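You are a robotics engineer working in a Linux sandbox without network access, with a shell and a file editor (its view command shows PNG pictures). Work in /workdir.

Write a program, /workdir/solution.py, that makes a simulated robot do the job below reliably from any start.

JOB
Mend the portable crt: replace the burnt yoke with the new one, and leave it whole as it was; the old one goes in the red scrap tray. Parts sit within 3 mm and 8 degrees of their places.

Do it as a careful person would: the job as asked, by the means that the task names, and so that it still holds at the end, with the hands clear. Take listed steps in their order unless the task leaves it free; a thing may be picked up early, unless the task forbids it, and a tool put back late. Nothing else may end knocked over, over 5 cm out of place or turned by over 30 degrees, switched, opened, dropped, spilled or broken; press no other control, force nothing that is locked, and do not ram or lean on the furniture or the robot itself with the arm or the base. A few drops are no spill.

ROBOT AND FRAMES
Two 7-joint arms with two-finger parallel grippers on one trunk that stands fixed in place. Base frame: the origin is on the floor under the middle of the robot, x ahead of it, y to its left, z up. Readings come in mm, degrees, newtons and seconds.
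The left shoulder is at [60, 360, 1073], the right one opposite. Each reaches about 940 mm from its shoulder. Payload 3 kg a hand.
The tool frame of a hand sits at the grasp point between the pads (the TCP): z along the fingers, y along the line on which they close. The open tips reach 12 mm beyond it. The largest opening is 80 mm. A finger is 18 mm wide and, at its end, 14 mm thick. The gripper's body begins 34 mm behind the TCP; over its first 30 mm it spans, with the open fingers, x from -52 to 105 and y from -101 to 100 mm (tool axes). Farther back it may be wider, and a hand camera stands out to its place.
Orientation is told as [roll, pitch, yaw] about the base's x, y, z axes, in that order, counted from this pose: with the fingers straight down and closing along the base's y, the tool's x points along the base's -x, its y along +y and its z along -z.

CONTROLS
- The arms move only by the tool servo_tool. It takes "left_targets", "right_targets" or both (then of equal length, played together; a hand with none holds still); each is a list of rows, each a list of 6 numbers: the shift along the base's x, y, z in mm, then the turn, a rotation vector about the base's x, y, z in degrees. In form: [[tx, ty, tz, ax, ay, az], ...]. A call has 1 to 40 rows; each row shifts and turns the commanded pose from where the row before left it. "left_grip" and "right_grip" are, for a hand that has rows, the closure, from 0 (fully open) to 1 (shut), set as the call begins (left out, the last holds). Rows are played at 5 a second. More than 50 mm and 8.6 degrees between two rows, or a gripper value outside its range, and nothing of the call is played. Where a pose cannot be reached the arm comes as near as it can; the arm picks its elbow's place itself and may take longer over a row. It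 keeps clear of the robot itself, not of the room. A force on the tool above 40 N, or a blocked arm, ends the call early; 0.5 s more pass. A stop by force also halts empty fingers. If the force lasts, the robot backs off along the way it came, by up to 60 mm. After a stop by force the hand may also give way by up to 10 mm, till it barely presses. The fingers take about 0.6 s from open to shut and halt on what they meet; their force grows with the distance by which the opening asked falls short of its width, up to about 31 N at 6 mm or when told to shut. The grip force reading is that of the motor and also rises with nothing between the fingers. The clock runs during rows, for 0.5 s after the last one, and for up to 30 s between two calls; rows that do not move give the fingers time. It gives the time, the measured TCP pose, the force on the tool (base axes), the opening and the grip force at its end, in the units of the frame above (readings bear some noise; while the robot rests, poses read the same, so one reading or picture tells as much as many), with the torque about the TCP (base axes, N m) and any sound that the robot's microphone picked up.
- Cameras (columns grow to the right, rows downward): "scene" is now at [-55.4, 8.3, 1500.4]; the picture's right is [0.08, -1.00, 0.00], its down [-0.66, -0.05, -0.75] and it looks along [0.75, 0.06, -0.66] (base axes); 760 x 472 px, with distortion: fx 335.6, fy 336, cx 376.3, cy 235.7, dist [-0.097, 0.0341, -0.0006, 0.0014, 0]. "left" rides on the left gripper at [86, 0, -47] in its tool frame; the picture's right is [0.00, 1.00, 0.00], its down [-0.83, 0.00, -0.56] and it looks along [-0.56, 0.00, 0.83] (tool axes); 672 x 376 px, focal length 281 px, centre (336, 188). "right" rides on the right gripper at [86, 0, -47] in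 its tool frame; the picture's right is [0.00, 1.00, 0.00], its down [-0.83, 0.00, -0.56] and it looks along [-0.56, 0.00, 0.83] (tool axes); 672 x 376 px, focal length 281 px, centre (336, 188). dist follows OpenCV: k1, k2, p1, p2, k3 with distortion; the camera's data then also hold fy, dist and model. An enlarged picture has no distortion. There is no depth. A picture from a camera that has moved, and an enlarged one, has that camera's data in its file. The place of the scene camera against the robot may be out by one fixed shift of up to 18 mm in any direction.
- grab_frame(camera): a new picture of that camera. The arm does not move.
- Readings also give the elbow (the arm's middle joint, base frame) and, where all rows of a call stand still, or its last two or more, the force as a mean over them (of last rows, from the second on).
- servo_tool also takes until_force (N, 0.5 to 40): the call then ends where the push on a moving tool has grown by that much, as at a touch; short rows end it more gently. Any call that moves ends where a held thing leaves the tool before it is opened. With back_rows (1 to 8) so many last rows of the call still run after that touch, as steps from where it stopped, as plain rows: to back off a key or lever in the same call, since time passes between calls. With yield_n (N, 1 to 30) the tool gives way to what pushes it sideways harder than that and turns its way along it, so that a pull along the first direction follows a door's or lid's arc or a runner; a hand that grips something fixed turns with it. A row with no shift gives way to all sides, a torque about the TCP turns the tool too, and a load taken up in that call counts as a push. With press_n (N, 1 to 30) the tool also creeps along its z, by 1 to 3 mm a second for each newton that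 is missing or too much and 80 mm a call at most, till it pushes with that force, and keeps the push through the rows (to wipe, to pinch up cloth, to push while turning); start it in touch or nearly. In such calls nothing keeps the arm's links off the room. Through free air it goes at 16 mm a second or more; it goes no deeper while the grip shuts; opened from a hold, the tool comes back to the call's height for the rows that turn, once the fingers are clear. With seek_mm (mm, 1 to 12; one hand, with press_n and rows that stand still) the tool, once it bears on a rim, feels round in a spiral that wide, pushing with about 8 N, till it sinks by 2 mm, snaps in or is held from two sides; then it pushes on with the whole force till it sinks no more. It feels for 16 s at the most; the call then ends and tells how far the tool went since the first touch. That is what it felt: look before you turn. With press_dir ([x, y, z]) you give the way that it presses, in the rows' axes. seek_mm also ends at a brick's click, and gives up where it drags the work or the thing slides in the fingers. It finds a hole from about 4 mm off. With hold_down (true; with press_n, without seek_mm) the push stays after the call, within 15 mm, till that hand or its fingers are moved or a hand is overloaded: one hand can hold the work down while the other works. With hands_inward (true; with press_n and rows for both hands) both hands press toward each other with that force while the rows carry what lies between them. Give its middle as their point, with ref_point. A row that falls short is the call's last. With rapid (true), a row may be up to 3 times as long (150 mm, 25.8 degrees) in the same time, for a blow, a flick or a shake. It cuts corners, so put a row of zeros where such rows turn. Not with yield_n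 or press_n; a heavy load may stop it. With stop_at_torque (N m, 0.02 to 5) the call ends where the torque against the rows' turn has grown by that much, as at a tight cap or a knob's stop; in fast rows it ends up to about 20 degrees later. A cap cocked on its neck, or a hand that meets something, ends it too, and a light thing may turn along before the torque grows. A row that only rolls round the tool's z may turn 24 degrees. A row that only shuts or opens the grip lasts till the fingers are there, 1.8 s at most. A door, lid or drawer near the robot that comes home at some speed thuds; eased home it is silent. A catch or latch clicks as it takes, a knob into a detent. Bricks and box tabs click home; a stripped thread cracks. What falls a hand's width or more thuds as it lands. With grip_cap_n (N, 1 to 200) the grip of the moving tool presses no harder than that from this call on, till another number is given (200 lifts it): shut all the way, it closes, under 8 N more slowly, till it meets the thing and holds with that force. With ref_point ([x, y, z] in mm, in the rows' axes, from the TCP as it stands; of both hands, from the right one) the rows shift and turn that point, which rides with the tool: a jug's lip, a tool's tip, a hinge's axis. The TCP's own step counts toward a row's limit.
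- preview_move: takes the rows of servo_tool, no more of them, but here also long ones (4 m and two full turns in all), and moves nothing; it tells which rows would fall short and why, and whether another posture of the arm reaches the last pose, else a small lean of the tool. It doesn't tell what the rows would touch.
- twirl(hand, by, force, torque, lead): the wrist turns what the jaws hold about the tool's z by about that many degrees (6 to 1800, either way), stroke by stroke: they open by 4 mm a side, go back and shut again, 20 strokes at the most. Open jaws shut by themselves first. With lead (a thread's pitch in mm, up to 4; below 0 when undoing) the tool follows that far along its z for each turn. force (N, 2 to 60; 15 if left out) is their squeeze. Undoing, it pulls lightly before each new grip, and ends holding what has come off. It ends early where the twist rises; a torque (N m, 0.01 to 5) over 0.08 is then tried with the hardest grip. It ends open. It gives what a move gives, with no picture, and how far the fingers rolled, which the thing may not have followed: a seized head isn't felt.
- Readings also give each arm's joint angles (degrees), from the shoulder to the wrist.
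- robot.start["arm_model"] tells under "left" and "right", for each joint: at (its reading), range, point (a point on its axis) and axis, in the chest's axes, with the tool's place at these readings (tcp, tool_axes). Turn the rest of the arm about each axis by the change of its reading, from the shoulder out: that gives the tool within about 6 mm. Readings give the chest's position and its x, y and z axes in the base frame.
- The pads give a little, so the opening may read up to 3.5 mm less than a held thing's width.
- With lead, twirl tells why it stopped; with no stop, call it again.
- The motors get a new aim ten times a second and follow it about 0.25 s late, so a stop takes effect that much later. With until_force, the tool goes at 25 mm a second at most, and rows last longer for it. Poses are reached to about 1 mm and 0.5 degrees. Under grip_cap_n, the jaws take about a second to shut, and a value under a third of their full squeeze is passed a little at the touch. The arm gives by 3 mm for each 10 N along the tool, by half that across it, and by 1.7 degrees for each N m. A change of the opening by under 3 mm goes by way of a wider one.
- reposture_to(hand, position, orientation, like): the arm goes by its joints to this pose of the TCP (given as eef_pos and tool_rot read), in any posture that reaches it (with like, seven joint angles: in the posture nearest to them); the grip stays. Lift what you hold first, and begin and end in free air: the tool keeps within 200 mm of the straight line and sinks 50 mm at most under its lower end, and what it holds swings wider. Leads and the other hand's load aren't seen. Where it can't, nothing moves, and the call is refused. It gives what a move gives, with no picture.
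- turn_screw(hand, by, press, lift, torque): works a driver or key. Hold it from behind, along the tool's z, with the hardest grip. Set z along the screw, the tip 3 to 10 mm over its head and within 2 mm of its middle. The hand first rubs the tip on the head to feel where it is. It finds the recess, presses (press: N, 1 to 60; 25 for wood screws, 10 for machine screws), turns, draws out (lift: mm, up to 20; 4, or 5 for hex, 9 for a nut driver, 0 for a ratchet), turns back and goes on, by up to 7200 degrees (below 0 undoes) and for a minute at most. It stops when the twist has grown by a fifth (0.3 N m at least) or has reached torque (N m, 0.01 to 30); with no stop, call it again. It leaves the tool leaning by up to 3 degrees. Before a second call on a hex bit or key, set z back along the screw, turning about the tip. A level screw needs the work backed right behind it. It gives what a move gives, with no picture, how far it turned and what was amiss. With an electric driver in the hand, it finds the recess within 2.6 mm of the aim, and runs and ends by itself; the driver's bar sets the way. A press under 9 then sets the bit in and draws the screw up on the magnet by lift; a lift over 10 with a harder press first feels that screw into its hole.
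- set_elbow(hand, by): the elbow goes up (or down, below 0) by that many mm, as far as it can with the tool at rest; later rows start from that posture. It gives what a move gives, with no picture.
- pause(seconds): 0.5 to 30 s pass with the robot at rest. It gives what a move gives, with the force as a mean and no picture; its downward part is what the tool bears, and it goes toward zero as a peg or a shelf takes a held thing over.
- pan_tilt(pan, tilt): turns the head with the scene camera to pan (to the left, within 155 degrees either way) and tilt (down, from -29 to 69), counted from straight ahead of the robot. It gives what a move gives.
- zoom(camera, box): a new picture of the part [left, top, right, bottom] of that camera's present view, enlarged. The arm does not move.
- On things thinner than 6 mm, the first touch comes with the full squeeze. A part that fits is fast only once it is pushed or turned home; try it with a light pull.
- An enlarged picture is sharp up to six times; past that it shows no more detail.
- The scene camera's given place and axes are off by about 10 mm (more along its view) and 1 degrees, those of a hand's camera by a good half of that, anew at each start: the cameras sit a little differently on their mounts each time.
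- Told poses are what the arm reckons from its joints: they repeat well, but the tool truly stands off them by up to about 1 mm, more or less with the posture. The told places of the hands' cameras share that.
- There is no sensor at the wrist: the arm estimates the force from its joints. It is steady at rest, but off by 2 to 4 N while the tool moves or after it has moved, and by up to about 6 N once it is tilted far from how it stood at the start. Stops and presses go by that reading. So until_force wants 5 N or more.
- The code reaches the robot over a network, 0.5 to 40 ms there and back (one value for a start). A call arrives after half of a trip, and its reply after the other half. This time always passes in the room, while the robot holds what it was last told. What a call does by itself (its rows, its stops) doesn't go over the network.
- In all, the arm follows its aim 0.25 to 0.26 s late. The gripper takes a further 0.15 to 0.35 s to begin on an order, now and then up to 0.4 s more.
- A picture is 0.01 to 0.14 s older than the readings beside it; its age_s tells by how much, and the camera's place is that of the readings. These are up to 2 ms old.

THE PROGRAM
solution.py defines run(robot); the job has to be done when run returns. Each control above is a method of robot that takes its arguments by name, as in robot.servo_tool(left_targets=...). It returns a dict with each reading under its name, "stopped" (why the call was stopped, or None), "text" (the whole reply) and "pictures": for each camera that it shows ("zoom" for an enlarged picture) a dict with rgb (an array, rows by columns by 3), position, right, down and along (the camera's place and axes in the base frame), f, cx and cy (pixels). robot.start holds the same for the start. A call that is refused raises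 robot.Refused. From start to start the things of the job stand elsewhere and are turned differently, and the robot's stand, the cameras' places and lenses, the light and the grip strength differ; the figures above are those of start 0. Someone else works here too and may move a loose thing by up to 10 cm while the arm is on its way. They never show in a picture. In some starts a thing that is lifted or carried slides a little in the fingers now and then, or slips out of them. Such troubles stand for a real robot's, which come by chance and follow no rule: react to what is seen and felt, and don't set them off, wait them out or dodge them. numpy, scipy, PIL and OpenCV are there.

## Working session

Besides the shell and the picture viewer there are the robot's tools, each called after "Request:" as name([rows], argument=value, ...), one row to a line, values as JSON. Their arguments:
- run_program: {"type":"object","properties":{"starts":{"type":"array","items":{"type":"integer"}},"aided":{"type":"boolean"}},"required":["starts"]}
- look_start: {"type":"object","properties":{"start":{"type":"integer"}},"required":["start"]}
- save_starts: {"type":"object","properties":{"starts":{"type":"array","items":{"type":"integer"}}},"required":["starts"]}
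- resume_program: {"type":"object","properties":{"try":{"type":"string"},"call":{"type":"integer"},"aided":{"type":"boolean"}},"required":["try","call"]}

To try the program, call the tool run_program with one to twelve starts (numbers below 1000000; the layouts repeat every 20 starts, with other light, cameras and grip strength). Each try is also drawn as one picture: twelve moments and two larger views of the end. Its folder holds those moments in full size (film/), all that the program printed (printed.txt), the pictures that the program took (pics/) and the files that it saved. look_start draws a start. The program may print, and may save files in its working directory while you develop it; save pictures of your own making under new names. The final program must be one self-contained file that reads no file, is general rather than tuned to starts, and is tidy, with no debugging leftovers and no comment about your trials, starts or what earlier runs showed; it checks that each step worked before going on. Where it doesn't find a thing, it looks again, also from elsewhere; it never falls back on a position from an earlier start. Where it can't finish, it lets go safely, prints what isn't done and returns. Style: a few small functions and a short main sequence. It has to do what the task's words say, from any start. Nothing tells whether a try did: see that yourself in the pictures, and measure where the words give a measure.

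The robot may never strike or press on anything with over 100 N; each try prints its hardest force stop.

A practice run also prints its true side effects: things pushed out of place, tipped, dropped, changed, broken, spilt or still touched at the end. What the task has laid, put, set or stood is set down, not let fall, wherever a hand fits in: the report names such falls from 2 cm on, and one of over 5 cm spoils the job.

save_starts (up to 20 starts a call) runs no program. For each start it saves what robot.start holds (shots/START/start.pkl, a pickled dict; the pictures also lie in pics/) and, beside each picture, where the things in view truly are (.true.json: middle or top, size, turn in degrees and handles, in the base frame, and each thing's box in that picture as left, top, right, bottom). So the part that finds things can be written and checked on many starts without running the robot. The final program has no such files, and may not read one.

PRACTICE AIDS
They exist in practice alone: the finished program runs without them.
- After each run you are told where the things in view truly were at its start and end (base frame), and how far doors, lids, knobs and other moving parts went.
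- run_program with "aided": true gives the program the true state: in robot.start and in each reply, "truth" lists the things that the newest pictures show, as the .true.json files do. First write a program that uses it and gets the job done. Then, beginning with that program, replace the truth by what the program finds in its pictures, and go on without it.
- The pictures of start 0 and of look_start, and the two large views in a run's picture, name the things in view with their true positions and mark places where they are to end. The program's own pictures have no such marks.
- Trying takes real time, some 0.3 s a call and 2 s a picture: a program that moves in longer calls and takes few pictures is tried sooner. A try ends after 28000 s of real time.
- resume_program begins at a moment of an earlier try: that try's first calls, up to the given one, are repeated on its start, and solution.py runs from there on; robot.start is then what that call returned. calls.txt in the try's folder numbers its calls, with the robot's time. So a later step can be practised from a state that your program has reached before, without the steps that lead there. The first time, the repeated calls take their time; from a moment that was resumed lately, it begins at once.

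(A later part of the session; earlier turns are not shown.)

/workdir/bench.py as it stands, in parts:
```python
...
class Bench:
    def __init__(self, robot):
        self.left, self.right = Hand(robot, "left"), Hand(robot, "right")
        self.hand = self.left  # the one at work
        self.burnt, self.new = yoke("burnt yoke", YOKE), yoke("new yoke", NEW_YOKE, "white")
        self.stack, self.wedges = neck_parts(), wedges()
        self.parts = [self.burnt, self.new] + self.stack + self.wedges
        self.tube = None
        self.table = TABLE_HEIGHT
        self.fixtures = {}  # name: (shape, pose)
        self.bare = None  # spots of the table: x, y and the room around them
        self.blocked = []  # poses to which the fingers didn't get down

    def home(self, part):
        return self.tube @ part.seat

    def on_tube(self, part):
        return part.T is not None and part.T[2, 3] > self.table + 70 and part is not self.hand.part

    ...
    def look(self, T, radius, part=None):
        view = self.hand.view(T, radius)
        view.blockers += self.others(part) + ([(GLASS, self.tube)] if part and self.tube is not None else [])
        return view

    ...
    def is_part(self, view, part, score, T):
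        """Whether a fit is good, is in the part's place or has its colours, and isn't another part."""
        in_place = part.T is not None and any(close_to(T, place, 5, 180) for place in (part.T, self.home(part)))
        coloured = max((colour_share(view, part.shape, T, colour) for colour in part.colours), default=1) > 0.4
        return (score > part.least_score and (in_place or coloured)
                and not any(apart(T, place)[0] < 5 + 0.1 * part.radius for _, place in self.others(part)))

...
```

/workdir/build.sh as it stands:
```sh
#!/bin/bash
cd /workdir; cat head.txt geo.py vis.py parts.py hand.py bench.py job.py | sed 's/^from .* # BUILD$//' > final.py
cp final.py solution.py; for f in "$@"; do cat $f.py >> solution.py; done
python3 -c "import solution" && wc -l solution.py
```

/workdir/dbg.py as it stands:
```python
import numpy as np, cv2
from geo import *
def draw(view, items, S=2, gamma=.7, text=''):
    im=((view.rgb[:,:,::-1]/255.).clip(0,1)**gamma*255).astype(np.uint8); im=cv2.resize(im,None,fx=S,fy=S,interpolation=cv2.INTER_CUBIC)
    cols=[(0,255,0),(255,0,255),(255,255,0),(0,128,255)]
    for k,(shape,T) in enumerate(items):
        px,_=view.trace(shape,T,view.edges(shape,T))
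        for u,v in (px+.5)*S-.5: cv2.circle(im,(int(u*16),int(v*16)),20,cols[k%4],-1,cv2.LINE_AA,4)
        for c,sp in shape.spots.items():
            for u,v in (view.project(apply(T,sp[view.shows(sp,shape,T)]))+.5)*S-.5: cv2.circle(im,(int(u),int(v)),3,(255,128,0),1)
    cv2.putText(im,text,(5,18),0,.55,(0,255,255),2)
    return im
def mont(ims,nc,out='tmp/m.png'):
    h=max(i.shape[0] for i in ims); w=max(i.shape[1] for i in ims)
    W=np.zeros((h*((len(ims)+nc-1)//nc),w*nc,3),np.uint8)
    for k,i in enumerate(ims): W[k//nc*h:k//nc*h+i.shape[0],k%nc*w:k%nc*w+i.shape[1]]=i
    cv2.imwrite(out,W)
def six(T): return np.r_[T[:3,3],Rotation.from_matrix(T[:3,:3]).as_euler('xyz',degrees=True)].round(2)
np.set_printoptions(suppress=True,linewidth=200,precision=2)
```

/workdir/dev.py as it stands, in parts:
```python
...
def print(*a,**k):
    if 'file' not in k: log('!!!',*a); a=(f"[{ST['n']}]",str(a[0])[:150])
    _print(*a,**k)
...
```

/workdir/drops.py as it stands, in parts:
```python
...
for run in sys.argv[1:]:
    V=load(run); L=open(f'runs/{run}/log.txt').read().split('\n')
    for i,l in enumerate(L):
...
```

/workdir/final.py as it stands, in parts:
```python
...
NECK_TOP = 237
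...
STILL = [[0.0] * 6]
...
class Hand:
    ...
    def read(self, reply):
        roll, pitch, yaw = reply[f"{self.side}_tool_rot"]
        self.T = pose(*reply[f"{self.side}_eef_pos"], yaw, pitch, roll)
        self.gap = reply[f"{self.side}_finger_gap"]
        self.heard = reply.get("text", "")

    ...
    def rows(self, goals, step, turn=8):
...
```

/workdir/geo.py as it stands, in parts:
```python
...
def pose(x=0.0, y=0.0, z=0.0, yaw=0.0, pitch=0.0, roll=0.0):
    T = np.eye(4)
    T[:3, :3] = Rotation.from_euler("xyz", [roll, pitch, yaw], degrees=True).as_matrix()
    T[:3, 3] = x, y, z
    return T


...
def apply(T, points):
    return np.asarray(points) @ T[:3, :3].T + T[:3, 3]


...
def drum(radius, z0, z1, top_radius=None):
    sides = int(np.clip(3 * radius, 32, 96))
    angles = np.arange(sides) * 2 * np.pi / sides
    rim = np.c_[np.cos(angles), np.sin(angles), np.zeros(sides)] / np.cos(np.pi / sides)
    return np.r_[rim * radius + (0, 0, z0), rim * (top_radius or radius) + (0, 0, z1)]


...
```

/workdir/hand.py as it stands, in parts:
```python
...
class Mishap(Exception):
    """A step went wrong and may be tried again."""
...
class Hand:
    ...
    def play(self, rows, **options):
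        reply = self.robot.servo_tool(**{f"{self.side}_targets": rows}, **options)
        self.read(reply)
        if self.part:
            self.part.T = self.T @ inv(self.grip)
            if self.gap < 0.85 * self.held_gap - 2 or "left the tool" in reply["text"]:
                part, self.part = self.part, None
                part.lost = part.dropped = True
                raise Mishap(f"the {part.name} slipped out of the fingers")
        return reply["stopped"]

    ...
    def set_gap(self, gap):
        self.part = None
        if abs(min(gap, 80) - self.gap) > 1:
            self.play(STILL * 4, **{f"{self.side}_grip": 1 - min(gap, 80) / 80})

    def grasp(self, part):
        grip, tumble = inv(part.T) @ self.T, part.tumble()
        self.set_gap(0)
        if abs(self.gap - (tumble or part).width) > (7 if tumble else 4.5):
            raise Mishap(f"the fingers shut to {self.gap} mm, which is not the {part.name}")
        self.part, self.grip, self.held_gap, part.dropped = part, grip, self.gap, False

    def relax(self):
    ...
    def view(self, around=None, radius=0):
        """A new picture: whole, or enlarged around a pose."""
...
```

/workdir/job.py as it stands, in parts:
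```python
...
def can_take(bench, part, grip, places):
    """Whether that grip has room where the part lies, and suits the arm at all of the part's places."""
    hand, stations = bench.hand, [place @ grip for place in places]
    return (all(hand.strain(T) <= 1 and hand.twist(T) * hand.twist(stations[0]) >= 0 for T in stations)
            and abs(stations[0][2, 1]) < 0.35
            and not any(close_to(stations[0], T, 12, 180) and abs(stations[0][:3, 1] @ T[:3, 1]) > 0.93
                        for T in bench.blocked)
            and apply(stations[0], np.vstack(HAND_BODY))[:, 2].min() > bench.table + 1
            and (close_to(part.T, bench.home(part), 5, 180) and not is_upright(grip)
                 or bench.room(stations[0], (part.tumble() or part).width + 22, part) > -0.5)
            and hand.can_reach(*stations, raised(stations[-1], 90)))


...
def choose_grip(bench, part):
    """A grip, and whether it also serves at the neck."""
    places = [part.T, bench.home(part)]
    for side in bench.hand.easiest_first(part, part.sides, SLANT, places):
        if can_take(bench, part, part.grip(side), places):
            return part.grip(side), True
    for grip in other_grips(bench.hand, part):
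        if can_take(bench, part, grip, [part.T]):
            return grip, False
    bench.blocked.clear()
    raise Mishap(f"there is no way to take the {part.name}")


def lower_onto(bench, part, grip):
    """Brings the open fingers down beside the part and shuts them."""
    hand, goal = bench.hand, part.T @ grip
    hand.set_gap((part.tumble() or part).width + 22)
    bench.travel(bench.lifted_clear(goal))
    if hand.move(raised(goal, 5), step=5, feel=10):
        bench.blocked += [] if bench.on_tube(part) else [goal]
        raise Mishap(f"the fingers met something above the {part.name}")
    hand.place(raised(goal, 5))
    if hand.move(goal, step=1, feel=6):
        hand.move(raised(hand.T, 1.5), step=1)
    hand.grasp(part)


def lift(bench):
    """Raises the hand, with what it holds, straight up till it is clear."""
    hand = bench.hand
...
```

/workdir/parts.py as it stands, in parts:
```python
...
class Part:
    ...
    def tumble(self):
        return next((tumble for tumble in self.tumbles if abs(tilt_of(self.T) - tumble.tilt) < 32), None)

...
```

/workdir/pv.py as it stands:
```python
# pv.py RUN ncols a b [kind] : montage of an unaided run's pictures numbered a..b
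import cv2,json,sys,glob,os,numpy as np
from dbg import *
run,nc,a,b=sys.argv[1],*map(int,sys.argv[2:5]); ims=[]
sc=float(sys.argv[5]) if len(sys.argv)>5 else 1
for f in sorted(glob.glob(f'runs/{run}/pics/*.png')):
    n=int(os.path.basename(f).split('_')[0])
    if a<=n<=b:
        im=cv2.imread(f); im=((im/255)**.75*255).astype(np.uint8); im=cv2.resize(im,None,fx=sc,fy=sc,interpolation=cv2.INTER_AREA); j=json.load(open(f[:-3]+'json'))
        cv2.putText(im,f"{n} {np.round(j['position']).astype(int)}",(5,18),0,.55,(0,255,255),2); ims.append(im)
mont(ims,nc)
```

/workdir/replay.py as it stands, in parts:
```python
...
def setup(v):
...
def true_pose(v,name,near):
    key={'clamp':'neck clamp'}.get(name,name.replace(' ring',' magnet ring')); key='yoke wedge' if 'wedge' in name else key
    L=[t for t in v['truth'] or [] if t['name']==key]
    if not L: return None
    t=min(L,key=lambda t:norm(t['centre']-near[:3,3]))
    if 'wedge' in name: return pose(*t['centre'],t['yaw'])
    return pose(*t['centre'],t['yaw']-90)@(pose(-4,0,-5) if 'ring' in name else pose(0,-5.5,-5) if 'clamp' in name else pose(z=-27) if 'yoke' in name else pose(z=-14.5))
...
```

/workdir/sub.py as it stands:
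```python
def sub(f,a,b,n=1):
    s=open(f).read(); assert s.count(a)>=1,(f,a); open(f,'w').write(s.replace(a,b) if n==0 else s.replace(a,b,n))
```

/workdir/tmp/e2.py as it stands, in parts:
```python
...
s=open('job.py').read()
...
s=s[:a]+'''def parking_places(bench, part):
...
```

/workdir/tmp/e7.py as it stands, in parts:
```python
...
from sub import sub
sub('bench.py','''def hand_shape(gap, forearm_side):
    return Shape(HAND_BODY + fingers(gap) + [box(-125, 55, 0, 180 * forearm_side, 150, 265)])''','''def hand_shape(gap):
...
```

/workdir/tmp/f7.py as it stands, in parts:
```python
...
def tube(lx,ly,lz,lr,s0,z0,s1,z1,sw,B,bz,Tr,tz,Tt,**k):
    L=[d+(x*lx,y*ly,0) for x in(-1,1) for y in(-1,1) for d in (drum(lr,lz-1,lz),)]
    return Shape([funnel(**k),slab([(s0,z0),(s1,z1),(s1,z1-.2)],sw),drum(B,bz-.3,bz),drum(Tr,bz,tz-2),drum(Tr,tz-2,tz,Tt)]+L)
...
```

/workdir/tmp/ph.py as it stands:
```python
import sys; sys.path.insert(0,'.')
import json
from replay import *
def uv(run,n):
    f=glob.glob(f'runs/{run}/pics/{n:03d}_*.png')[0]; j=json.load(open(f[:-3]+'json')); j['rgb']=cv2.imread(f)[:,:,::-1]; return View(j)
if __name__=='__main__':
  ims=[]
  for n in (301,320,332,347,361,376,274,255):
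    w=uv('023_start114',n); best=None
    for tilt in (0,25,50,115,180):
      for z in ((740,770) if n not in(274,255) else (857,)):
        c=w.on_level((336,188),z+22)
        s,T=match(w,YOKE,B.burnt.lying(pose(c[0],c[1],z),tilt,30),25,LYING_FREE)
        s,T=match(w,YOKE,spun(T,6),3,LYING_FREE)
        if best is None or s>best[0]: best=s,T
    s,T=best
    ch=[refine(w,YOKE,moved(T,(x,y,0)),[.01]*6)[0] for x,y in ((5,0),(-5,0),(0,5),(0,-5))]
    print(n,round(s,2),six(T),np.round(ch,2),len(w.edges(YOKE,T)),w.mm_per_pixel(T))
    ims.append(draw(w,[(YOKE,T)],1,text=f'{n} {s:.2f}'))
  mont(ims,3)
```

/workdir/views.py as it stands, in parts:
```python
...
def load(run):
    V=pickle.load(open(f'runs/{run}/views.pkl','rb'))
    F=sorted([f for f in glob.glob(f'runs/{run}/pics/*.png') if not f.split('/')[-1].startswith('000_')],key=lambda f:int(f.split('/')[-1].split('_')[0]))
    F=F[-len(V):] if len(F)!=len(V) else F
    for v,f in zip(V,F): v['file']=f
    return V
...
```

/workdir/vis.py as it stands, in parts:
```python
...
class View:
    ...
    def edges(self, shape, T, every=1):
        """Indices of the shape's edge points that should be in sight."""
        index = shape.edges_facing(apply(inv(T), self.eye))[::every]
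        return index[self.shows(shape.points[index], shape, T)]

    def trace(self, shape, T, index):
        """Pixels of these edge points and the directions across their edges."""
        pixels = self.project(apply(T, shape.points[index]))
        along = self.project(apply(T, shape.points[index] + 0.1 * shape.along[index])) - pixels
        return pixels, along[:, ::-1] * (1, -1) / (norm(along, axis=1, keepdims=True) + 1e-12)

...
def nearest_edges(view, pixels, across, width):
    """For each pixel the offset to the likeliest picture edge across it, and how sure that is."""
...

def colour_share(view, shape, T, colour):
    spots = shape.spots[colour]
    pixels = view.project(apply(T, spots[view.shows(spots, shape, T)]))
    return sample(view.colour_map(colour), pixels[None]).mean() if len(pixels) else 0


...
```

View /workdir/tmp/m.png

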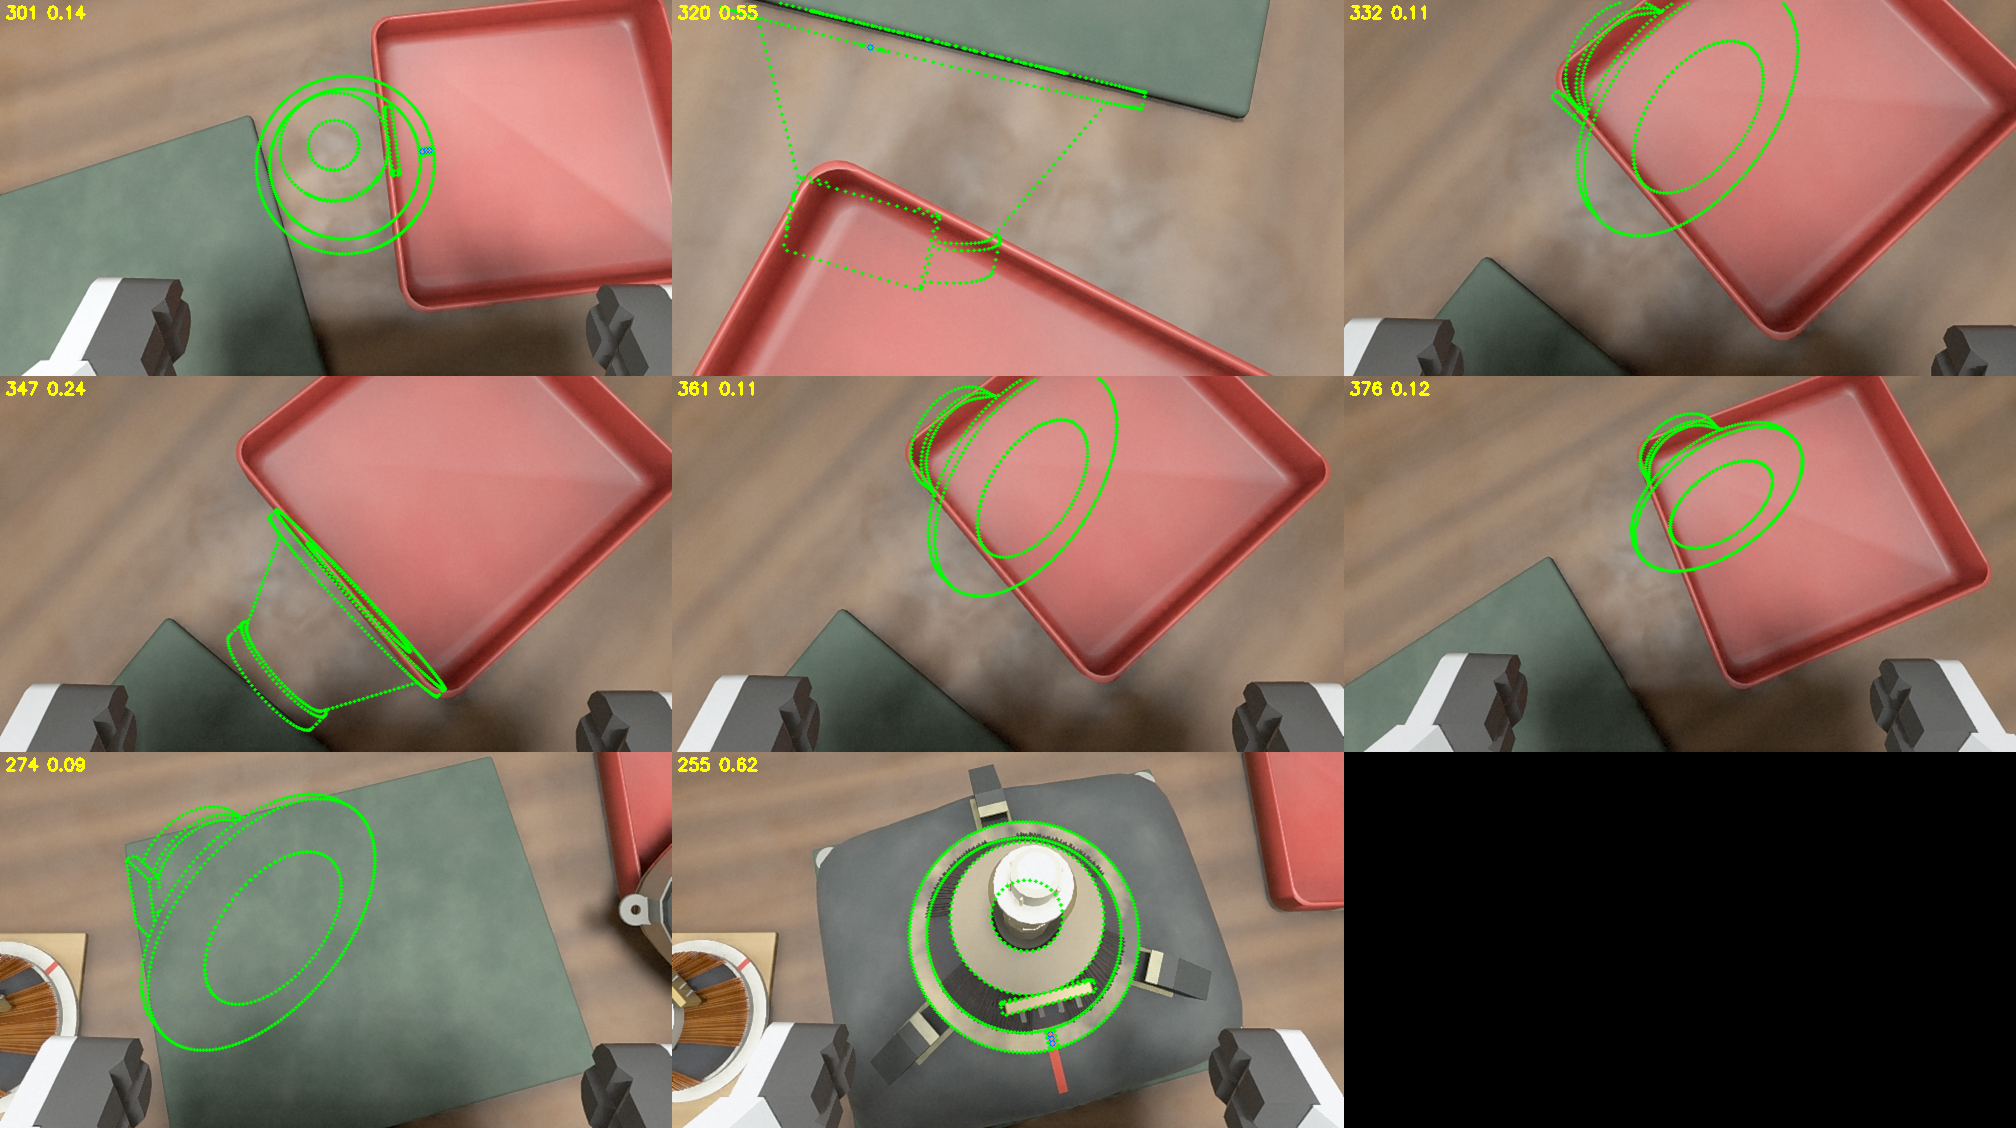

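```bash
cd /workdir && mkdir -p v2src && cp geo.py vis.py parts.py hand.py bench.py job.py head.txt v2src/ && python3 - <<'E'
from sub import sub
sub('hand.py','''                part, self.part = self.part, None
                part.lost = part.dropped = True
''','''                part = self.part
                part.lost = part.dropped = True
                self.set_gap(self.held_gap + 20)  # the fingers may have shut on the neck
''')
sub('hand.py','''        grip, tumble = inv(part.T) @ self.T, part.tumble()
        self.set_gap(0)
        if abs(self.gap - (tumble or part).width) > (7 if tumble else 4.5):
            raise Mishap(f"the fingers shut to {self.gap} mm, which is not the {part.name}")
        self.part, self.grip, self.held_gap, part.dropped = part, grip, self.gap, False
''','''        grip, opening, tumble = inv(part.T) @ self.T, self.gap, part.tumble()
        self.set_gap(0)
        self.held_gap = self.gap
        if abs(self.gap - (tumble or part).width) > (7 if tumble else 4.5):
            self.set_gap(opening)
            raise Mishap(f"the fingers shut to {self.held_gap} mm, which is not the {part.name}")
        self.part, self.grip, part.dropped = part, grip, False
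''')
sub('bench.py','''        self.blocked = []  # poses to which the fingers didn't get down
''','''        self.in_vain = []  # poses from which the hand failed to take a part off the table
''')
sub('job.py','bench.blocked)','bench.in_vain)')
sub('job.py','bench.blocked.clear()','bench.in_vain.clear()')
sub('job.py','''        bench.blocked += [] if bench.on_tube(part) else [goal]
''','')
sub('job.py','''    hand, goal = bench.hand, part.T @ grip
    hand.set_gap''','''    hand, goal = bench.hand, part.T @ grip
    if not bench.on_tube(part):
        bench.in_vain.append(goal)
    hand.set_gap''')
sub('job.py','''    hand.grasp(part)


def lift''','''    hand.grasp(part)
    bench.in_vain.clear()


def lift''')
sub('vis.py','''def colour_share(''','''def weakest_share(view, shape, T):
    """The share of the edges that the picture shows, among those that run in the worst direction."""
    pixels, across = view.trace(shape, T, view.edges(shape, T))
    offset, sure = nearest_edges(view, pixels, across, 1.2)
    weights = (across @ drum(1, 0, 0)[:16, :2].T) ** 2 + 1e-6
    return np.min(sure * (abs(offset) < 1.2) @ weights / weights.sum(axis=0))


def colour_share(''')
sub('bench.py','''        return (score > part.least_score and (in_place or coloured)
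''','''        return (score > part.least_score and (in_place or coloured) and weakest_share(view, part.shape, T) > 0.2
''')
E
sed -i 's/return np.min(sure \* (abs(offset) < 1.2) @ weights/return np.min((sure * (abs(offset) < 1.2)) @ weights/' vis.py
cat > tmp/wk.py <<'E'
import sys; sys.path.insert(0,'.')
import re,collections
from replay import *
from multiprocessing import Pool
def one(run):
    out=[]
    try: V={v['n']:v for v in load(run)}
    except Exception: return out
    for l in open(f'runs/{run}/log.txt'):
        m=re.search(r'\[(\d+) \d+\] +see (.*) (True|False) score ([\d.]+) \[.*?\] \[(.*?)\].*ERR \[(.*?)\]',l)
        if not m or m[3]=='False' or int(m[1]) not in V: continue
        v=V[int(m[1])]; x=[float(a) for a in m[5].split()]; T=pose(*x[:3],x[5],x[4],x[3])
        b=setup(v); p=next(p for p in b.parts if p.name==m[2]); w=b.look(None,0,p)
        G=true_pose(v,p.name,T); e=99 if G is None else norm(apply(T,p.shape.middle)-apply(G,p.shape.middle))
        if len(w.edges(p.shape,T))<15: continue
        out.append((p.name,v['tag'][-1]=='inspect',e<15,float(weakest_share(w,p.shape,T)),run,v['n']))
    return out
runs=[r[5:] for r in sorted(glob.glob('runs/*')) if r[5:8] in('016','018','020','021','022')]
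S=collections.defaultdict(list)
for o in sum(Pool(8).map(one,runs),[]): S[o[:3]].append(o[3:])
for k in sorted(S): print(k,len(S[k]),np.percentile([s[0] for s in S[k]],[0,5,50,95,100]).round(2),min(S[k])[1:])
E
nproc; time python3 tmp/wk.py; sed -i 's/print(n,round(s,2),/print(n,round(s,2),weakest_share(w,YOKE,T),/' tmp/ph.py; python3 tmp/ph.py | cut -c1-40
```

```text
2
('burnt yoke', False, np.False_) 14 [0.02 0.03 0.08 0.47 0.6 ] ('022_start107', 255)
('burnt yoke', False, np.True_) 6 [0.35 0.36 0.52 0.73 0.77] ('022_start4', 251)
('burnt yoke', True, np.False_) 1 [0.05 0.05 0.05 0.05 0.05] ('022_start4', 255)
('burnt yoke', True, np.True_) 64 [0.52 0.58 0.64 0.69 0.71] ('022_start107', 259)
('clamp', False, np.False_) 13 [0.04 0.05 0.17 0.4  0.51] ('022_start5', 412)
('clamp', False, np.True_) 8 [0.67 0.69 0.75 0.86 0.87] ('022_start2', 406)
('clamp', True, np.False_) 1 [0.01 0.01 0.01 0.01 0.01] ('022_start5', 414)
('clamp', True, np.True_) 128 [0.72 0.85 0.95 0.98 0.99] ('018_start18', 380)
('new yoke', False, np.False_) 96 [0.01 0.03 0.17 0.45 0.66] ('021_start0', 157)
('new yoke', False, np.True_) 167 [0.22 0.34 0.65 0.75 0.77] ('021_start0', 82)
('new yoke', True, np.True_) 229 [0.49 0.55 0.63 0.71 0.74] ('021_start11', 142)
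('purple ring', False, np.False_) 3 [0.39 0.42 0.61 0.66 0.66] ('022_start1', 128)
('purple ring', False, np.True_) 12 [0.54 0.55 0.65 0.81 0.81] ('022_start1', 128)
('purple ring', True, np.True_) 133 [0.64 0.73 0.8  0.87 0.88] ('016_start7', 551)
('socket board', False, np.False_) 139 [0.   0.01 0.24 0.42 0.54] ('021_start7', 64)
('socket board', False, np.True_) 142 [0.3  0.39 0.64 0.8  0.92] ('021_start0', 296)
('socket board', True, np.False_) 1 [0.77 0.77 0.77 0.77 0.77] ('016_start1', 463)
('socket board', True, np.True_) 254 [0.65 0.74 0.82 0.9  0.95] ('021_start3', 76)
('white ring', False, np.False_) 2 [0.11 0.11 0.15 0.19 0.19] ('022_start4', 575)
('white ring', False, np.True_) 21 [0.54 0.68 0.76 0.88 0.88] ('022_start4', 90)
('white ring', True, np.True_) 124 [0.76 0.79 0.92 0.95 0.96] ('016_start6', 530)
('yellow ring', False, np.False_) 7 [0.   0.05 0.19 0.41 0.47] ('022_start5', 146)
('yellow ring', False, np.True_) 7 [0.65 0.66 0.75 0.81 0.83] ('022_start107', 526)
('yellow ring', True, np.True_) 126 [0.73 0.75 0.85 0.95 0.97] ('016_start12', 385)
301 0.14 0.030058897178845204 [ 753.98 -
320 0.55 0.11395826106591565 [ 710.09 -1
332 0.11 0.09826830248957902 [ 743.79 -1
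347 0.24 0.07782511191617289 [ 724.5  -1
361 0.11 0.1139650027146111 [ 741.6  -18
376 0.12 0.13892974565566707 [ 751.81 -1
274 0.09 0.08572154422732872 [693.54  71
255 0.62 0.6305017675066531 [688.89  43.
real	0m32.251s
user	0m58.668s
sys	0m3.486s
```

```bash
cd /workdir && cat > neck.py <<'E'

# ======== dev: let parts go while they are round the neck, and shut the fingers again
RNG=np.random.default_rng(int(time.time()*1000)%2**31)
_play=Hand.play; DROPPED=set()
def play(h,rows,**o):
    names=[fr.name for fr in traceback.extract_stack()]; b=ST['bench']
    down='push_home' in names and o.get('until_force')==9
    up='lift' in names and o.get('until_force')==14
    if h.part and (up or down) and norm(h.part.T[:2,3]-b.tube[:2,3])<8 and (h.part.name,up) not in DROPPED:
        DROPPED.add((h.part.name,up)); p=h.part
        if RNG.random()<(0.8 if 'yoke' in p.name else 0.35):
            z=p.T[2,3]+np.cumsum(np.array(rows)[:,2]); on=np.flatnonzero(z<b.table+NECK_TOP-2)
            k=int(RNG.choice(on))+1 if len(on) else 0
            if k: _play(h,rows[:k],**o)
            h.read(h.robot.servo_tool(**{h.side+'_targets':STILL*4,h.side+'_grip':1-(h.gap+10)/80}))
            log('!!! DROP',p.name,'up' if up else 'down',p.T[2,3]-b.home(p)[2,3])
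            return _play(h,STILL*4,**{h.side+'_grip':1})
    return _play(h,rows,**o)
Hand.play=play
E
./build.sh dev neck
```

```text
1389 solution.py
```

Request:
run_program(starts=[114,0,2,3,5,11], aided=true)

```text
start 114: the program ran to its end; ended at 1434 s after 661 calls; force stops 0; side effects: none; picture: runs/024_start114/film.png
truly, at the start (base frame, mm): new yoke middle [700.0, 283.0, 773.0], turned 33.0 degrees; yoke wedge middle [657.0, -6.0, 853.0], turned -120.0 degrees; yoke wedge middle [755.0, 50.0, 853.0], turned 0.0 degrees; yoke wedge middle [657.0, 106.0, 853.0], turned 120.0 degrees; yellow magnet ring middle [686.0, 50.0, 927.0], turned -90.0 degrees; purple magnet ring middle [686.0, 50.0, 937.0], turned -90.0 degrees; white magnet ring middle [686.0, 50.0, 947.0], turned -90.0 degrees; neck clamp middle [690.0, 44.0, 917.0], turned -90.0 degrees; socket board middle [690.0, 50.0, 979.0], turned -90.0 degrees; burnt yoke middle [690.0, 50.0, 884.0], turned -90.0 degrees; scrap top [729.0, -234.0, 744.0], turned -102.0 degrees; red scrap tray middle [729.0, -234.0, 756.0], turned -102.0 degrees; portable tube middle [690.0, 50.0, 862.0], turned -90.0 degrees; yoke board middle [690.0, 310.0, 743.0], turned -104.0 degrees
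truly, at the end (base frame, mm): new yoke middle [690.0, 50.0, 884.0], turned -90.0 degrees; yoke wedge middle [657.0, -6.0, 853.0], turned -120.0 degrees; yoke wedge middle [755.0, 50.0, 853.0], turned 0.0 degrees; yoke wedge middle [658.0, 107.0, 853.0], turned 120.0 degrees; yellow magnet ring middle [686.0, 49.0, 927.0], turned -90.0 degrees; purple magnet ring middle [686.0, 49.0, 937.0], turned -90.0 degrees; white magnet ring middle [687.0, 49.0, 947.0], turned -90.0 degrees; neck clamp middle [690.0, 44.0, 917.0], turned -89.0 degrees; socket board middle [690.0, 50.0, 979.0], turned -90.0 degrees; burnt yoke middle [730.0, -233.0, 771.0], turned -120.0 degrees; scrap top [729.0, -234.0, 744.0], turned -102.0 degrees
[80] Trying again: the white ring slipped out of the fingers.
[256] Trying again: the burnt yoke slipped out of the fingers.
[341] Trying again: the new yoke slipped out of the fingers.
[364] Trying again: the new yoke slipped out of the fingers.
[509] Trying again: the yellow ring slipped out of the fingers.
[596] Trying again: the white ring slipped out of the fingers.
[659] The yoke is replaced and the tube is whole again.
real 1267 cpu 176

start 0: the program ran to its end; ended at 1381 s after 644 calls; force stops 0; side effects: none; picture: runs/024_start0/film.png
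truly, at the start (base frame, mm): new yoke middle [737.0, 272.0, 772.0], turned -34.0 degrees; yoke wedge middle [707.0, -156.0, 853.0], turned -120.0 degrees; yoke wedge middle [805.0, -100.0, 853.0], turned 0.0 degrees; yoke wedge middle [707.0, -44.0, 853.0], turned 120.0 degrees; yellow magnet ring middle [736.0, -100.0, 927.0], turned -90.0 degrees; purple magnet ring middle [736.0, -100.0, 937.0], turned -90.0 degrees; white magnet ring middle [736.0, -100.0, 947.0], turned -90.0 degrees; neck clamp middle [740.0, -106.0, 917.0], turned -90.0 degrees; socket board middle [740.0, -100.0, 979.0], turned -90.0 degrees; burnt yoke middle [740.0, -100.0, 884.0], turned -90.0 degrees; scrap top [791.0, -376.0, 744.0], turned -92.0 degrees
truly, at the end (base frame, mm): new yoke middle [740.0, -100.0, 884.0], turned -90.0 degrees; yoke wedge middle [707.0, -157.0, 853.0], turned -120.0 degrees; yoke wedge middle [805.0, -99.0, 853.0], turned 2.0 degrees; yoke wedge middle [708.0, -44.0, 853.0], turned 120.0 degrees; yellow magnet ring middle [736.0, -101.0, 927.0], turned -90.0 degrees; purple magnet ring middle [736.0, -101.0, 937.0], turned -90.0 degrees; white magnet ring middle [737.0, -101.0, 947.0], turned -90.0 degrees; neck clamp middle [740.0, -106.0, 917.0], turned -90.0 degrees; socket board middle [740.0, -101.0, 979.0], turned -90.0 degrees; burnt yoke middle [791.0, -378.0, 771.0], turned -126.0 degrees; scrap top [791.0, -376.0, 744.0], turned -92.0 degrees
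[106] Trying again: the purple ring slipped out of the fingers.
[157] Trying again: the yellow ring slipped out of the fingers.
[278] Trying again: the burnt yoke slipped out of the fingers.
[337] Trying again: the new yoke slipped out of the fingers.
[359] Trying again: the new yoke slipped out of the fingers.
[575] Trying again: the white ring slipped out of the fingers.
[642] The yoke is replaced and the tube is whole again.
real 1228 cpu 162

start 2: the program ran to its end; ended at 1334 s after 612 calls; force stops 0; side effects: none; picture: runs/024_start2/film.png
truly, at the start (base frame, mm): new yoke middle [508.0, 379.0, 773.0], turned -136.0 degrees; yoke wedge middle [507.0, -6.0, 853.0], turned -120.0 degrees; yoke wedge middle [605.0, 50.0, 853.0], turned 0.0 degrees; yoke wedge middle [507.0, 106.0, 853.0], turned 120.0 degrees; yellow magnet ring middle [536.0, 50.0, 927.0], turned -90.0 degrees; purple magnet ring middle [536.0, 50.0, 937.0], turned -90.0 degrees; white magnet ring middle [536.0, 50.0, 947.0], turned -90.0 degrees; neck clamp middle [540.0, 44.0, 917.0], turned -90.0 degrees; socket board middle [540.0, 50.0, 979.0], turned -90.0 degrees; burnt yoke middle [540.0, 50.0, 884.0], turned -90.0 degrees; scrap top [545.0, -256.0, 744.0], turned -61.0 degrees
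truly, at the end (base frame, mm): new yoke middle [539.0, 50.0, 884.0], turned -89.0 degrees; yoke wedge middle [508.0, -5.0, 853.0], turned -120.0 degrees; yoke wedge middle [605.0, 51.0, 853.0], turned 1.0 degrees; yoke wedge middle [507.0, 107.0, 853.0], turned 120.0 degrees; yellow magnet ring middle [536.0, 49.0, 927.0], turned -89.0 degrees; purple magnet ring middle [536.0, 49.0, 937.0], turned -89.0 degrees; white magnet ring middle [536.0, 49.0, 947.0], turned -90.0 degrees; neck clamp middle [540.0, 45.0, 917.0], turned -90.0 degrees; socket board middle [540.0, 50.0, 979.0], turned -90.0 degrees; burnt yoke middle [545.0, -254.0, 771.0], turned -133.0 degrees; scrap top [545.0, -256.0, 744.0], turned -61.0 degrees; yoke board middle [524.0, 315.0, 743.0], turned -79.0 degrees; red scrap tray middle [545.0, -256.0, 756.0], turned -61.0 degrees
[156] Trying again: the clamp slipped out of the fingers.
[314] Trying again: the new yoke slipped out of the fingers.
[337] Trying again: the new yoke slipped out of the fingers.
[516] Trying again: the purple ring slipped out of the fingers.
[610] The yoke is replaced and the tube is whole again.
real 1169 cpu 171

start 3: the program ran to its end; ended at 1443 s after 667 calls; force stops 0; side effects: none; picture: runs/024_start3/film.png
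truly, at the start (base frame, mm): new yoke middle [609.0, 205.0, 772.0], turned -157.0 degrees; yoke wedge middle [607.0, -106.0, 853.0], turned -120.0 degrees; yoke wedge middle [705.0, -50.0, 853.0], turned 0.0 degrees; yoke wedge middle [607.0, 6.0, 853.0], turned 120.0 degrees; yellow magnet ring middle [636.0, -50.0, 927.0], turned -90.0 degrees; purple magnet ring middle [636.0, -50.0, 937.0], turned -90.0 degrees; white magnet ring middle [636.0, -50.0, 947.0], turned -90.0 degrees; neck clamp middle [640.0, -56.0, 917.0], turned -90.0 degrees; socket board middle [640.0, -50.0, 979.0], turned -90.0 degrees; burnt yoke middle [640.0, -50.0, 884.0], turned -90.0 degrees; scrap top [704.0, -349.0, 744.0], turned -60.0 degrees; portable tube middle [640.0, -50.0, 862.0], turned -90.0 degrees
truly, at the end (base frame, mm): new yoke middle [640.0, -50.0, 884.0], turned -89.0 degrees; yoke wedge middle [608.0, -107.0, 853.0], turned -119.0 degrees; yoke wedge middle [704.0, -51.0, 853.0], turned 0.0 degrees; yoke wedge middle [608.0, 6.0, 853.0], turned 120.0 degrees; yellow magnet ring middle [636.0, -51.0, 927.0], turned -89.0 degrees; purple magnet ring middle [636.0, -51.0, 937.0], turned -88.0 degrees; white magnet ring middle [636.0, -51.0, 947.0], turned -90.0 degrees; neck clamp middle [640.0, -56.0, 917.0], turned -90.0 degrees; socket board middle [640.0, -50.0, 979.0], turned -90.0 degrees; burnt yoke middle [703.0, -350.0, 771.0], turned -129.0 degrees; scrap top [704.0, -349.0, 744.0], turned -60.0 degrees
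[110] Trying again: the purple ring slipped out of the fingers.
[157] Trying again: the yellow ring slipped out of the fingers.
[205] Trying again: the clamp slipped out of the fingers.
[303] Trying again: the burnt yoke slipped out of the fingers.
[388] Trying again: the new yoke slipped out of the fingers.
[410] Trying again: the new yoke slipped out of the fingers.
[665] The yoke is replaced and the tube is whole again.
real 1281 cpu 180

start 5: the program ran to its end; ended at 1282 s after 602 calls; force stops 0; side effects: none; picture: runs/024_start5/film.png
truly, at the start (base frame, mm): new yoke middle [666.0, 283.0, 772.0], turned -13.0 degrees; yoke wedge middle [557.0, -106.0, 853.0], turned -120.0 degrees; yoke wedge middle [655.0, -50.0, 853.0], turned 0.0 degrees; yoke wedge middle [557.0, 6.0, 853.0], turned 120.0 degrees; yellow magnet ring middle [586.0, -50.0, 927.0], turned -90.0 degrees; purple magnet ring middle [586.0, -50.0, 937.0], turned -90.0 degrees; white magnet ring middle [586.0, -50.0, 947.0], turned -90.0 degrees; neck clamp middle [590.0, -56.0, 917.0], turned -90.0 degrees; socket board middle [590.0, -50.0, 979.0], turned -90.0 degrees; burnt yoke middle [590.0, -50.0, 884.0], turned -90.0 degrees; scrap top [613.0, -340.0, 744.0], turned -114.0 degrees; portable tube middle [590.0, -50.0, 862.0], turned -90.0 degrees; yoke board middle [614.0, 216.0, 743.0], turned -96.0 degrees
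truly, at the end (base frame, mm): new yoke middle [590.0, -51.0, 884.0], turned -89.0 degrees; yoke wedge middle [556.0, -106.0, 853.0], turned -120.0 degrees; yoke wedge middle [655.0, -49.0, 853.0], turned 0.0 degrees; yoke wedge middle [557.0, 6.0, 853.0], turned 120.0 degrees; yellow magnet ring middle [586.0, -51.0, 927.0], turned -89.0 degrees; purple magnet ring middle [586.0, -51.0, 937.0], turned -90.0 degrees; white magnet ring middle [586.0, -51.0, 947.0], turned -90.0 degrees; neck clamp middle [590.0, -56.0, 917.0], turned -90.0 degrees; socket board middle [590.0, -50.0, 979.0], turned -91.0 degrees; burnt yoke middle [614.0, -342.0, 771.0], turned -129.0 degrees; scrap top [613.0, -340.0, 744.0], turned -114.0 degrees; red scrap tray middle [613.0, -340.0, 756.0], turned -114.0 degrees
[80] Trying again: the white ring slipped out of the fingers.
[129] Trying again: the purple ring slipped out of the fingers.
[177] Trying again: the yellow ring slipped out of the fingers.
[227] Trying again: the clamp slipped out of the fingers.
[326] Trying again: the burnt yoke slipped out of the fingers.
[600] The yoke is replaced and the tube is whole again.
real 1101 cpu 144

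start 11: the program ran to its end; ended at 1432 s after 654 calls; force stops 0; side effects: none; picture: runs/024_start11/film.png
truly, at the start (base frame, mm): new yoke middle [744.0, 358.0, 771.0], turned 64.0 degrees; yoke wedge middle [657.0, -56.0, 853.0], turned -120.0 degrees; yoke wedge middle [755.0, 0.0, 853.0], turned 0.0 degrees; yoke wedge middle [657.0, 56.0, 853.0], turned 120.0 degrees; yellow magnet ring middle [686.0, 0.0, 927.0], turned -90.0 degrees; purple magnet ring middle [686.0, 0.0, 937.0], turned -90.0 degrees; white magnet ring middle [686.0, 0.0, 947.0], turned -90.0 degrees; neck clamp middle [690.0, -6.0, 917.0], turned -90.0 degrees; socket board middle [690.0, 0.0, 979.0], turned -90.0 degrees; burnt yoke middle [690.0, 0.0, 884.0], turned -90.0 degrees; scrap top [725.0, -327.0, 744.0], turned -53.0 degrees
truly, at the end (base frame, mm): new yoke middle [690.0, 1.0, 884.0], turned -90.0 degrees; yoke wedge middle [657.0, -57.0, 853.0], turned -121.0 degrees; yoke wedge middle [755.0, -1.0, 853.0], turned 0.0 degrees; yoke wedge middle [657.0, 56.0, 853.0], turned 120.0 degrees; yellow magnet ring middle [686.0, 0.0, 927.0], turned -90.0 degrees; purple magnet ring middle [686.0, -1.0, 937.0], turned -90.0 degrees; white magnet ring middle [685.0, 0.0, 947.0], turned -91.0 degrees; neck clamp middle [690.0, -5.0, 917.0], turned -89.0 degrees; socket board middle [690.0, 0.0, 979.0], turned -90.0 degrees; burnt yoke middle [721.0, -327.0, 771.0], turned -127.0 degrees; scrap top [725.0, -327.0, 744.0], turned -53.0 degrees
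[80] Trying again: the white ring slipped out of the fingers.
[184] Trying again: the clamp slipped out of the fingers.
[281] Trying again: the burnt yoke slipped out of the fingers.
[364] Trying again: the new yoke slipped out of the fingers.
[386] Trying again: the new yoke slipped out of the fingers.
[652] The yoke is replaced and the tube is whole again.
real 1236 cpu 166
```

```bash
cd /workdir; grep -h REFUSED runs/0{16,17,18,20,21,22,24}*/log.txt | cut -c1-200 | sort | uniq -c | head; grep -h '!!!' runs/0{16,17,18,20,21,22,24}*/log.txt | sed -E 's/^\[[0-9 ]+\] //; s/(yellow|purple|white) ring|clamp|socket board|(new|burnt) yoke/P/g; s/[-0-9.]+/N/g' | grep -v -E 'DROP|tip' | cut -c1-90 | sort | uniq -c | sort -rn | head -20; python3 - <<'E'
import glob,re,collections,numpy as np
S=collections.defaultdict(list)
for f in glob.glob('runs/02[24]*/log.txt')+glob.glob('runs/018*/log.txt'):
    for l in open(f):
        if m:=re.search(r'\]  tube ([\d.]+) ',l): S['tube'].append(float(m[1]))
        if m:=re.search(r'\]  wedge (ok )?([\d.]+) ',l): S['wedge'].append(float(m[2]))
        if m:=re.search(r'\]  grip ([\d.]+) ',l): S['grip'].append(float(m[1]))
        m=re.search(r'see (.*) True score ([\d.]+) \[.*?\] \[(.*?)\].*ERR \[(.*?)\] yaw (\S+)',l)
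        if m:
            x=[float(a) for a in m[3].split()]; e=np.linalg.norm([float(a) for a in m[4].split()])
            if x[2]>850 and e<4: S[m[1]+' yaw'].append(float(m[5]))
for k in sorted(S): print(k,len(S[k]),np.percentile(S[k],[0,5,25,50,75,95,100]).round(2))
E
```

```text
     77 !!! Trying again: the P slipped out of the fingersN
     62 !!! Trying again: there is no way to take the PN
     33 !!! Trying again: the P slipped (thrown)N
     32 !!! Trying again: the left hand was held up: out of reachN
     31 !!! The yoke is replaced and the tube is whole againN
     28 !!! Trying again: there is no way to right the PN
     11 !!! Trying again: the fingers met something above the PN
      7 !!! Trying again: the right hand was held up: out of reachN
      7 !!! Stopped: the P could not be put in its placeN Not done: P; PN
      6 !!! Trying again: there is no room to set the P downN
      4 !!! Trying again: the fingers shut to N mm, which is not the PN
      4 !!! Trying again: no throwN
      3 !!! Stopped: the P is nowhere to be seenN Not done: P; PN
      3 !!! Stopped: the P could not be put in its placeN Not done: put back the P; put back the P
      2 !!! Stopped: the P is nowhere to be seenN Not done: take off the P; take off the P; take o
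      2 !!! Stopped: the P is nowhere to be seenN Not done: put back the P; put back the P; put ba
      2 !!! Stopped: the P is nowhere to be seenN Not done: fit the P; push in the wedge at N degr
      1 !!! Stopped: the P is nowhere to be seenN Not done: take off the P; take off the P; draw b
      1 !!! Stopped: the P is nowhere to be seenN Not done: scrap the P; fit the P; push in the we
      1 !!! Stopped: the P is nowhere to be seenN Not done: PN
burnt yoke yaw 30 [-0.6  -0.36 -0.18 -0.1   0.    0.1   0.1 ]
clamp yaw 50 [-0.7  -0.5  -0.1  -0.1  -0.    0.31  0.6 ]
grip 142 [0.14 0.16 0.6  0.76 0.92 0.96 0.98]
new yoke yaw 33 [-1.2  -0.98 -0.8  -0.5  -0.2   0.14  0.3 ]
purple ring yaw 49 [-1.8  -1.56 -1.3   0.3   1.2   1.46  2.1 ]
socket board yaw 103 [-7.000e-01 -5.900e-01 -1.000e-01  0.000e+00  2.000e-01  4.000e-01
  1.799e+02]
tube 581 [0.51 0.59 0.67 0.72 0.74 0.77 0.8 ]
wedge 295 [0.66 0.74 0.78 0.81 0.83 0.88 0.92]
white ring yaw 48 [-0.6  -0.5  -0.2  -0.1   0.1   0.36  0.5 ]
yellow ring yaw 51 [-1.2  -0.65 -0.2   0.1   0.35  0.65  1.  ]
```

```bash
cd /workdir && grep -E 'see socket board True.* 96[0-9]\..*yaw -?1[67][0-9]' runs/0{18,22,24}*/log.txt | sed -E 's/ +/ /g' | cut -c1-200; grep -l 'right hand was held up' runs/0*/log.txt; grep -c 'left hand was held up' runs/0*/log.txt | grep -v ':0'; grep -c 'no room to set' runs/0*/log.txt | grep -v ':0';  grep -c 'no way to take' runs/0*/log.txt | grep -v ':0'; grep -h -E '\]  grip ' runs/0{18,22,24}*/log.txt | sed -E 's/ +/ /g' | awk '{for(i=1;i<=NF;i++) if($i=="yaw") y=$(i+1); if (y>2||y<-2) print}' | cut -c1-140
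```

```text
runs/022_start107/log.txt:[10 25] see socket board True score 0.84 [0.35, 0.5, 0.0] [640.4 49.8 965.6 3.6 -2.8 -0.1] ERR [ 0.4 -0.2 1.1] yaw 179.9 truetilt 0
runs/014_start0/log.txt
runs/017_start18/log.txt
runs/017_start19/log.txt
runs/013_start13/log.txt:7
runs/015_start0/log.txt:1
runs/016_start14/log.txt:1
runs/016_start7/log.txt:1
runs/017_start17/log.txt:1
runs/020_start11/log.txt:8
runs/020_start2/log.txt:1
runs/020_start3/log.txt:10
runs/021_start14/log.txt:10
runs/015_start0/log.txt:5
runs/015_start2/log.txt:7
runs/020_start11/log.txt:6
runs/016_start14/log.txt:7
runs/017_start7/log.txt:7
runs/020_start14/log.txt:15
runs/020_start2/log.txt:11
runs/020_start7/log.txt:15
runs/022_start1/log.txt:6
runs/022_start5/log.txt:1
[461 1062] grip 0.89 change [-3. -0.8 0.4 0. -0. 0.4] ERR [-0.3 0.5 -1. ] yaw -15.4 truetilt 2
[386 871] grip 0.91 change [-3.6 -0.3 0.1 0. -0. -1.2] ERR [ 0.1 -0.4 0.4] yaw -16.0 truetilt 3
[700 1801] grip 0.98 change [ 1.4 0.7 0.8 1.2 -5.5 -0.1] ERR [7.4 0.2 0.4] yaw 179.0 truetilt 180
[503 1284] grip 0.91 change [-1. -0.5 -0.3 -0. 0. -3.9] ERR [-0.7 0.2 0.9] yaw 2.3 truetilt 1
[641 1613] grip 0.94 change [ 0.9 -0.6 0.4 -0. -0. -0.2] ERR [ 8.1 0.9 -0.3] yaw 180.0 truetilt 178
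```

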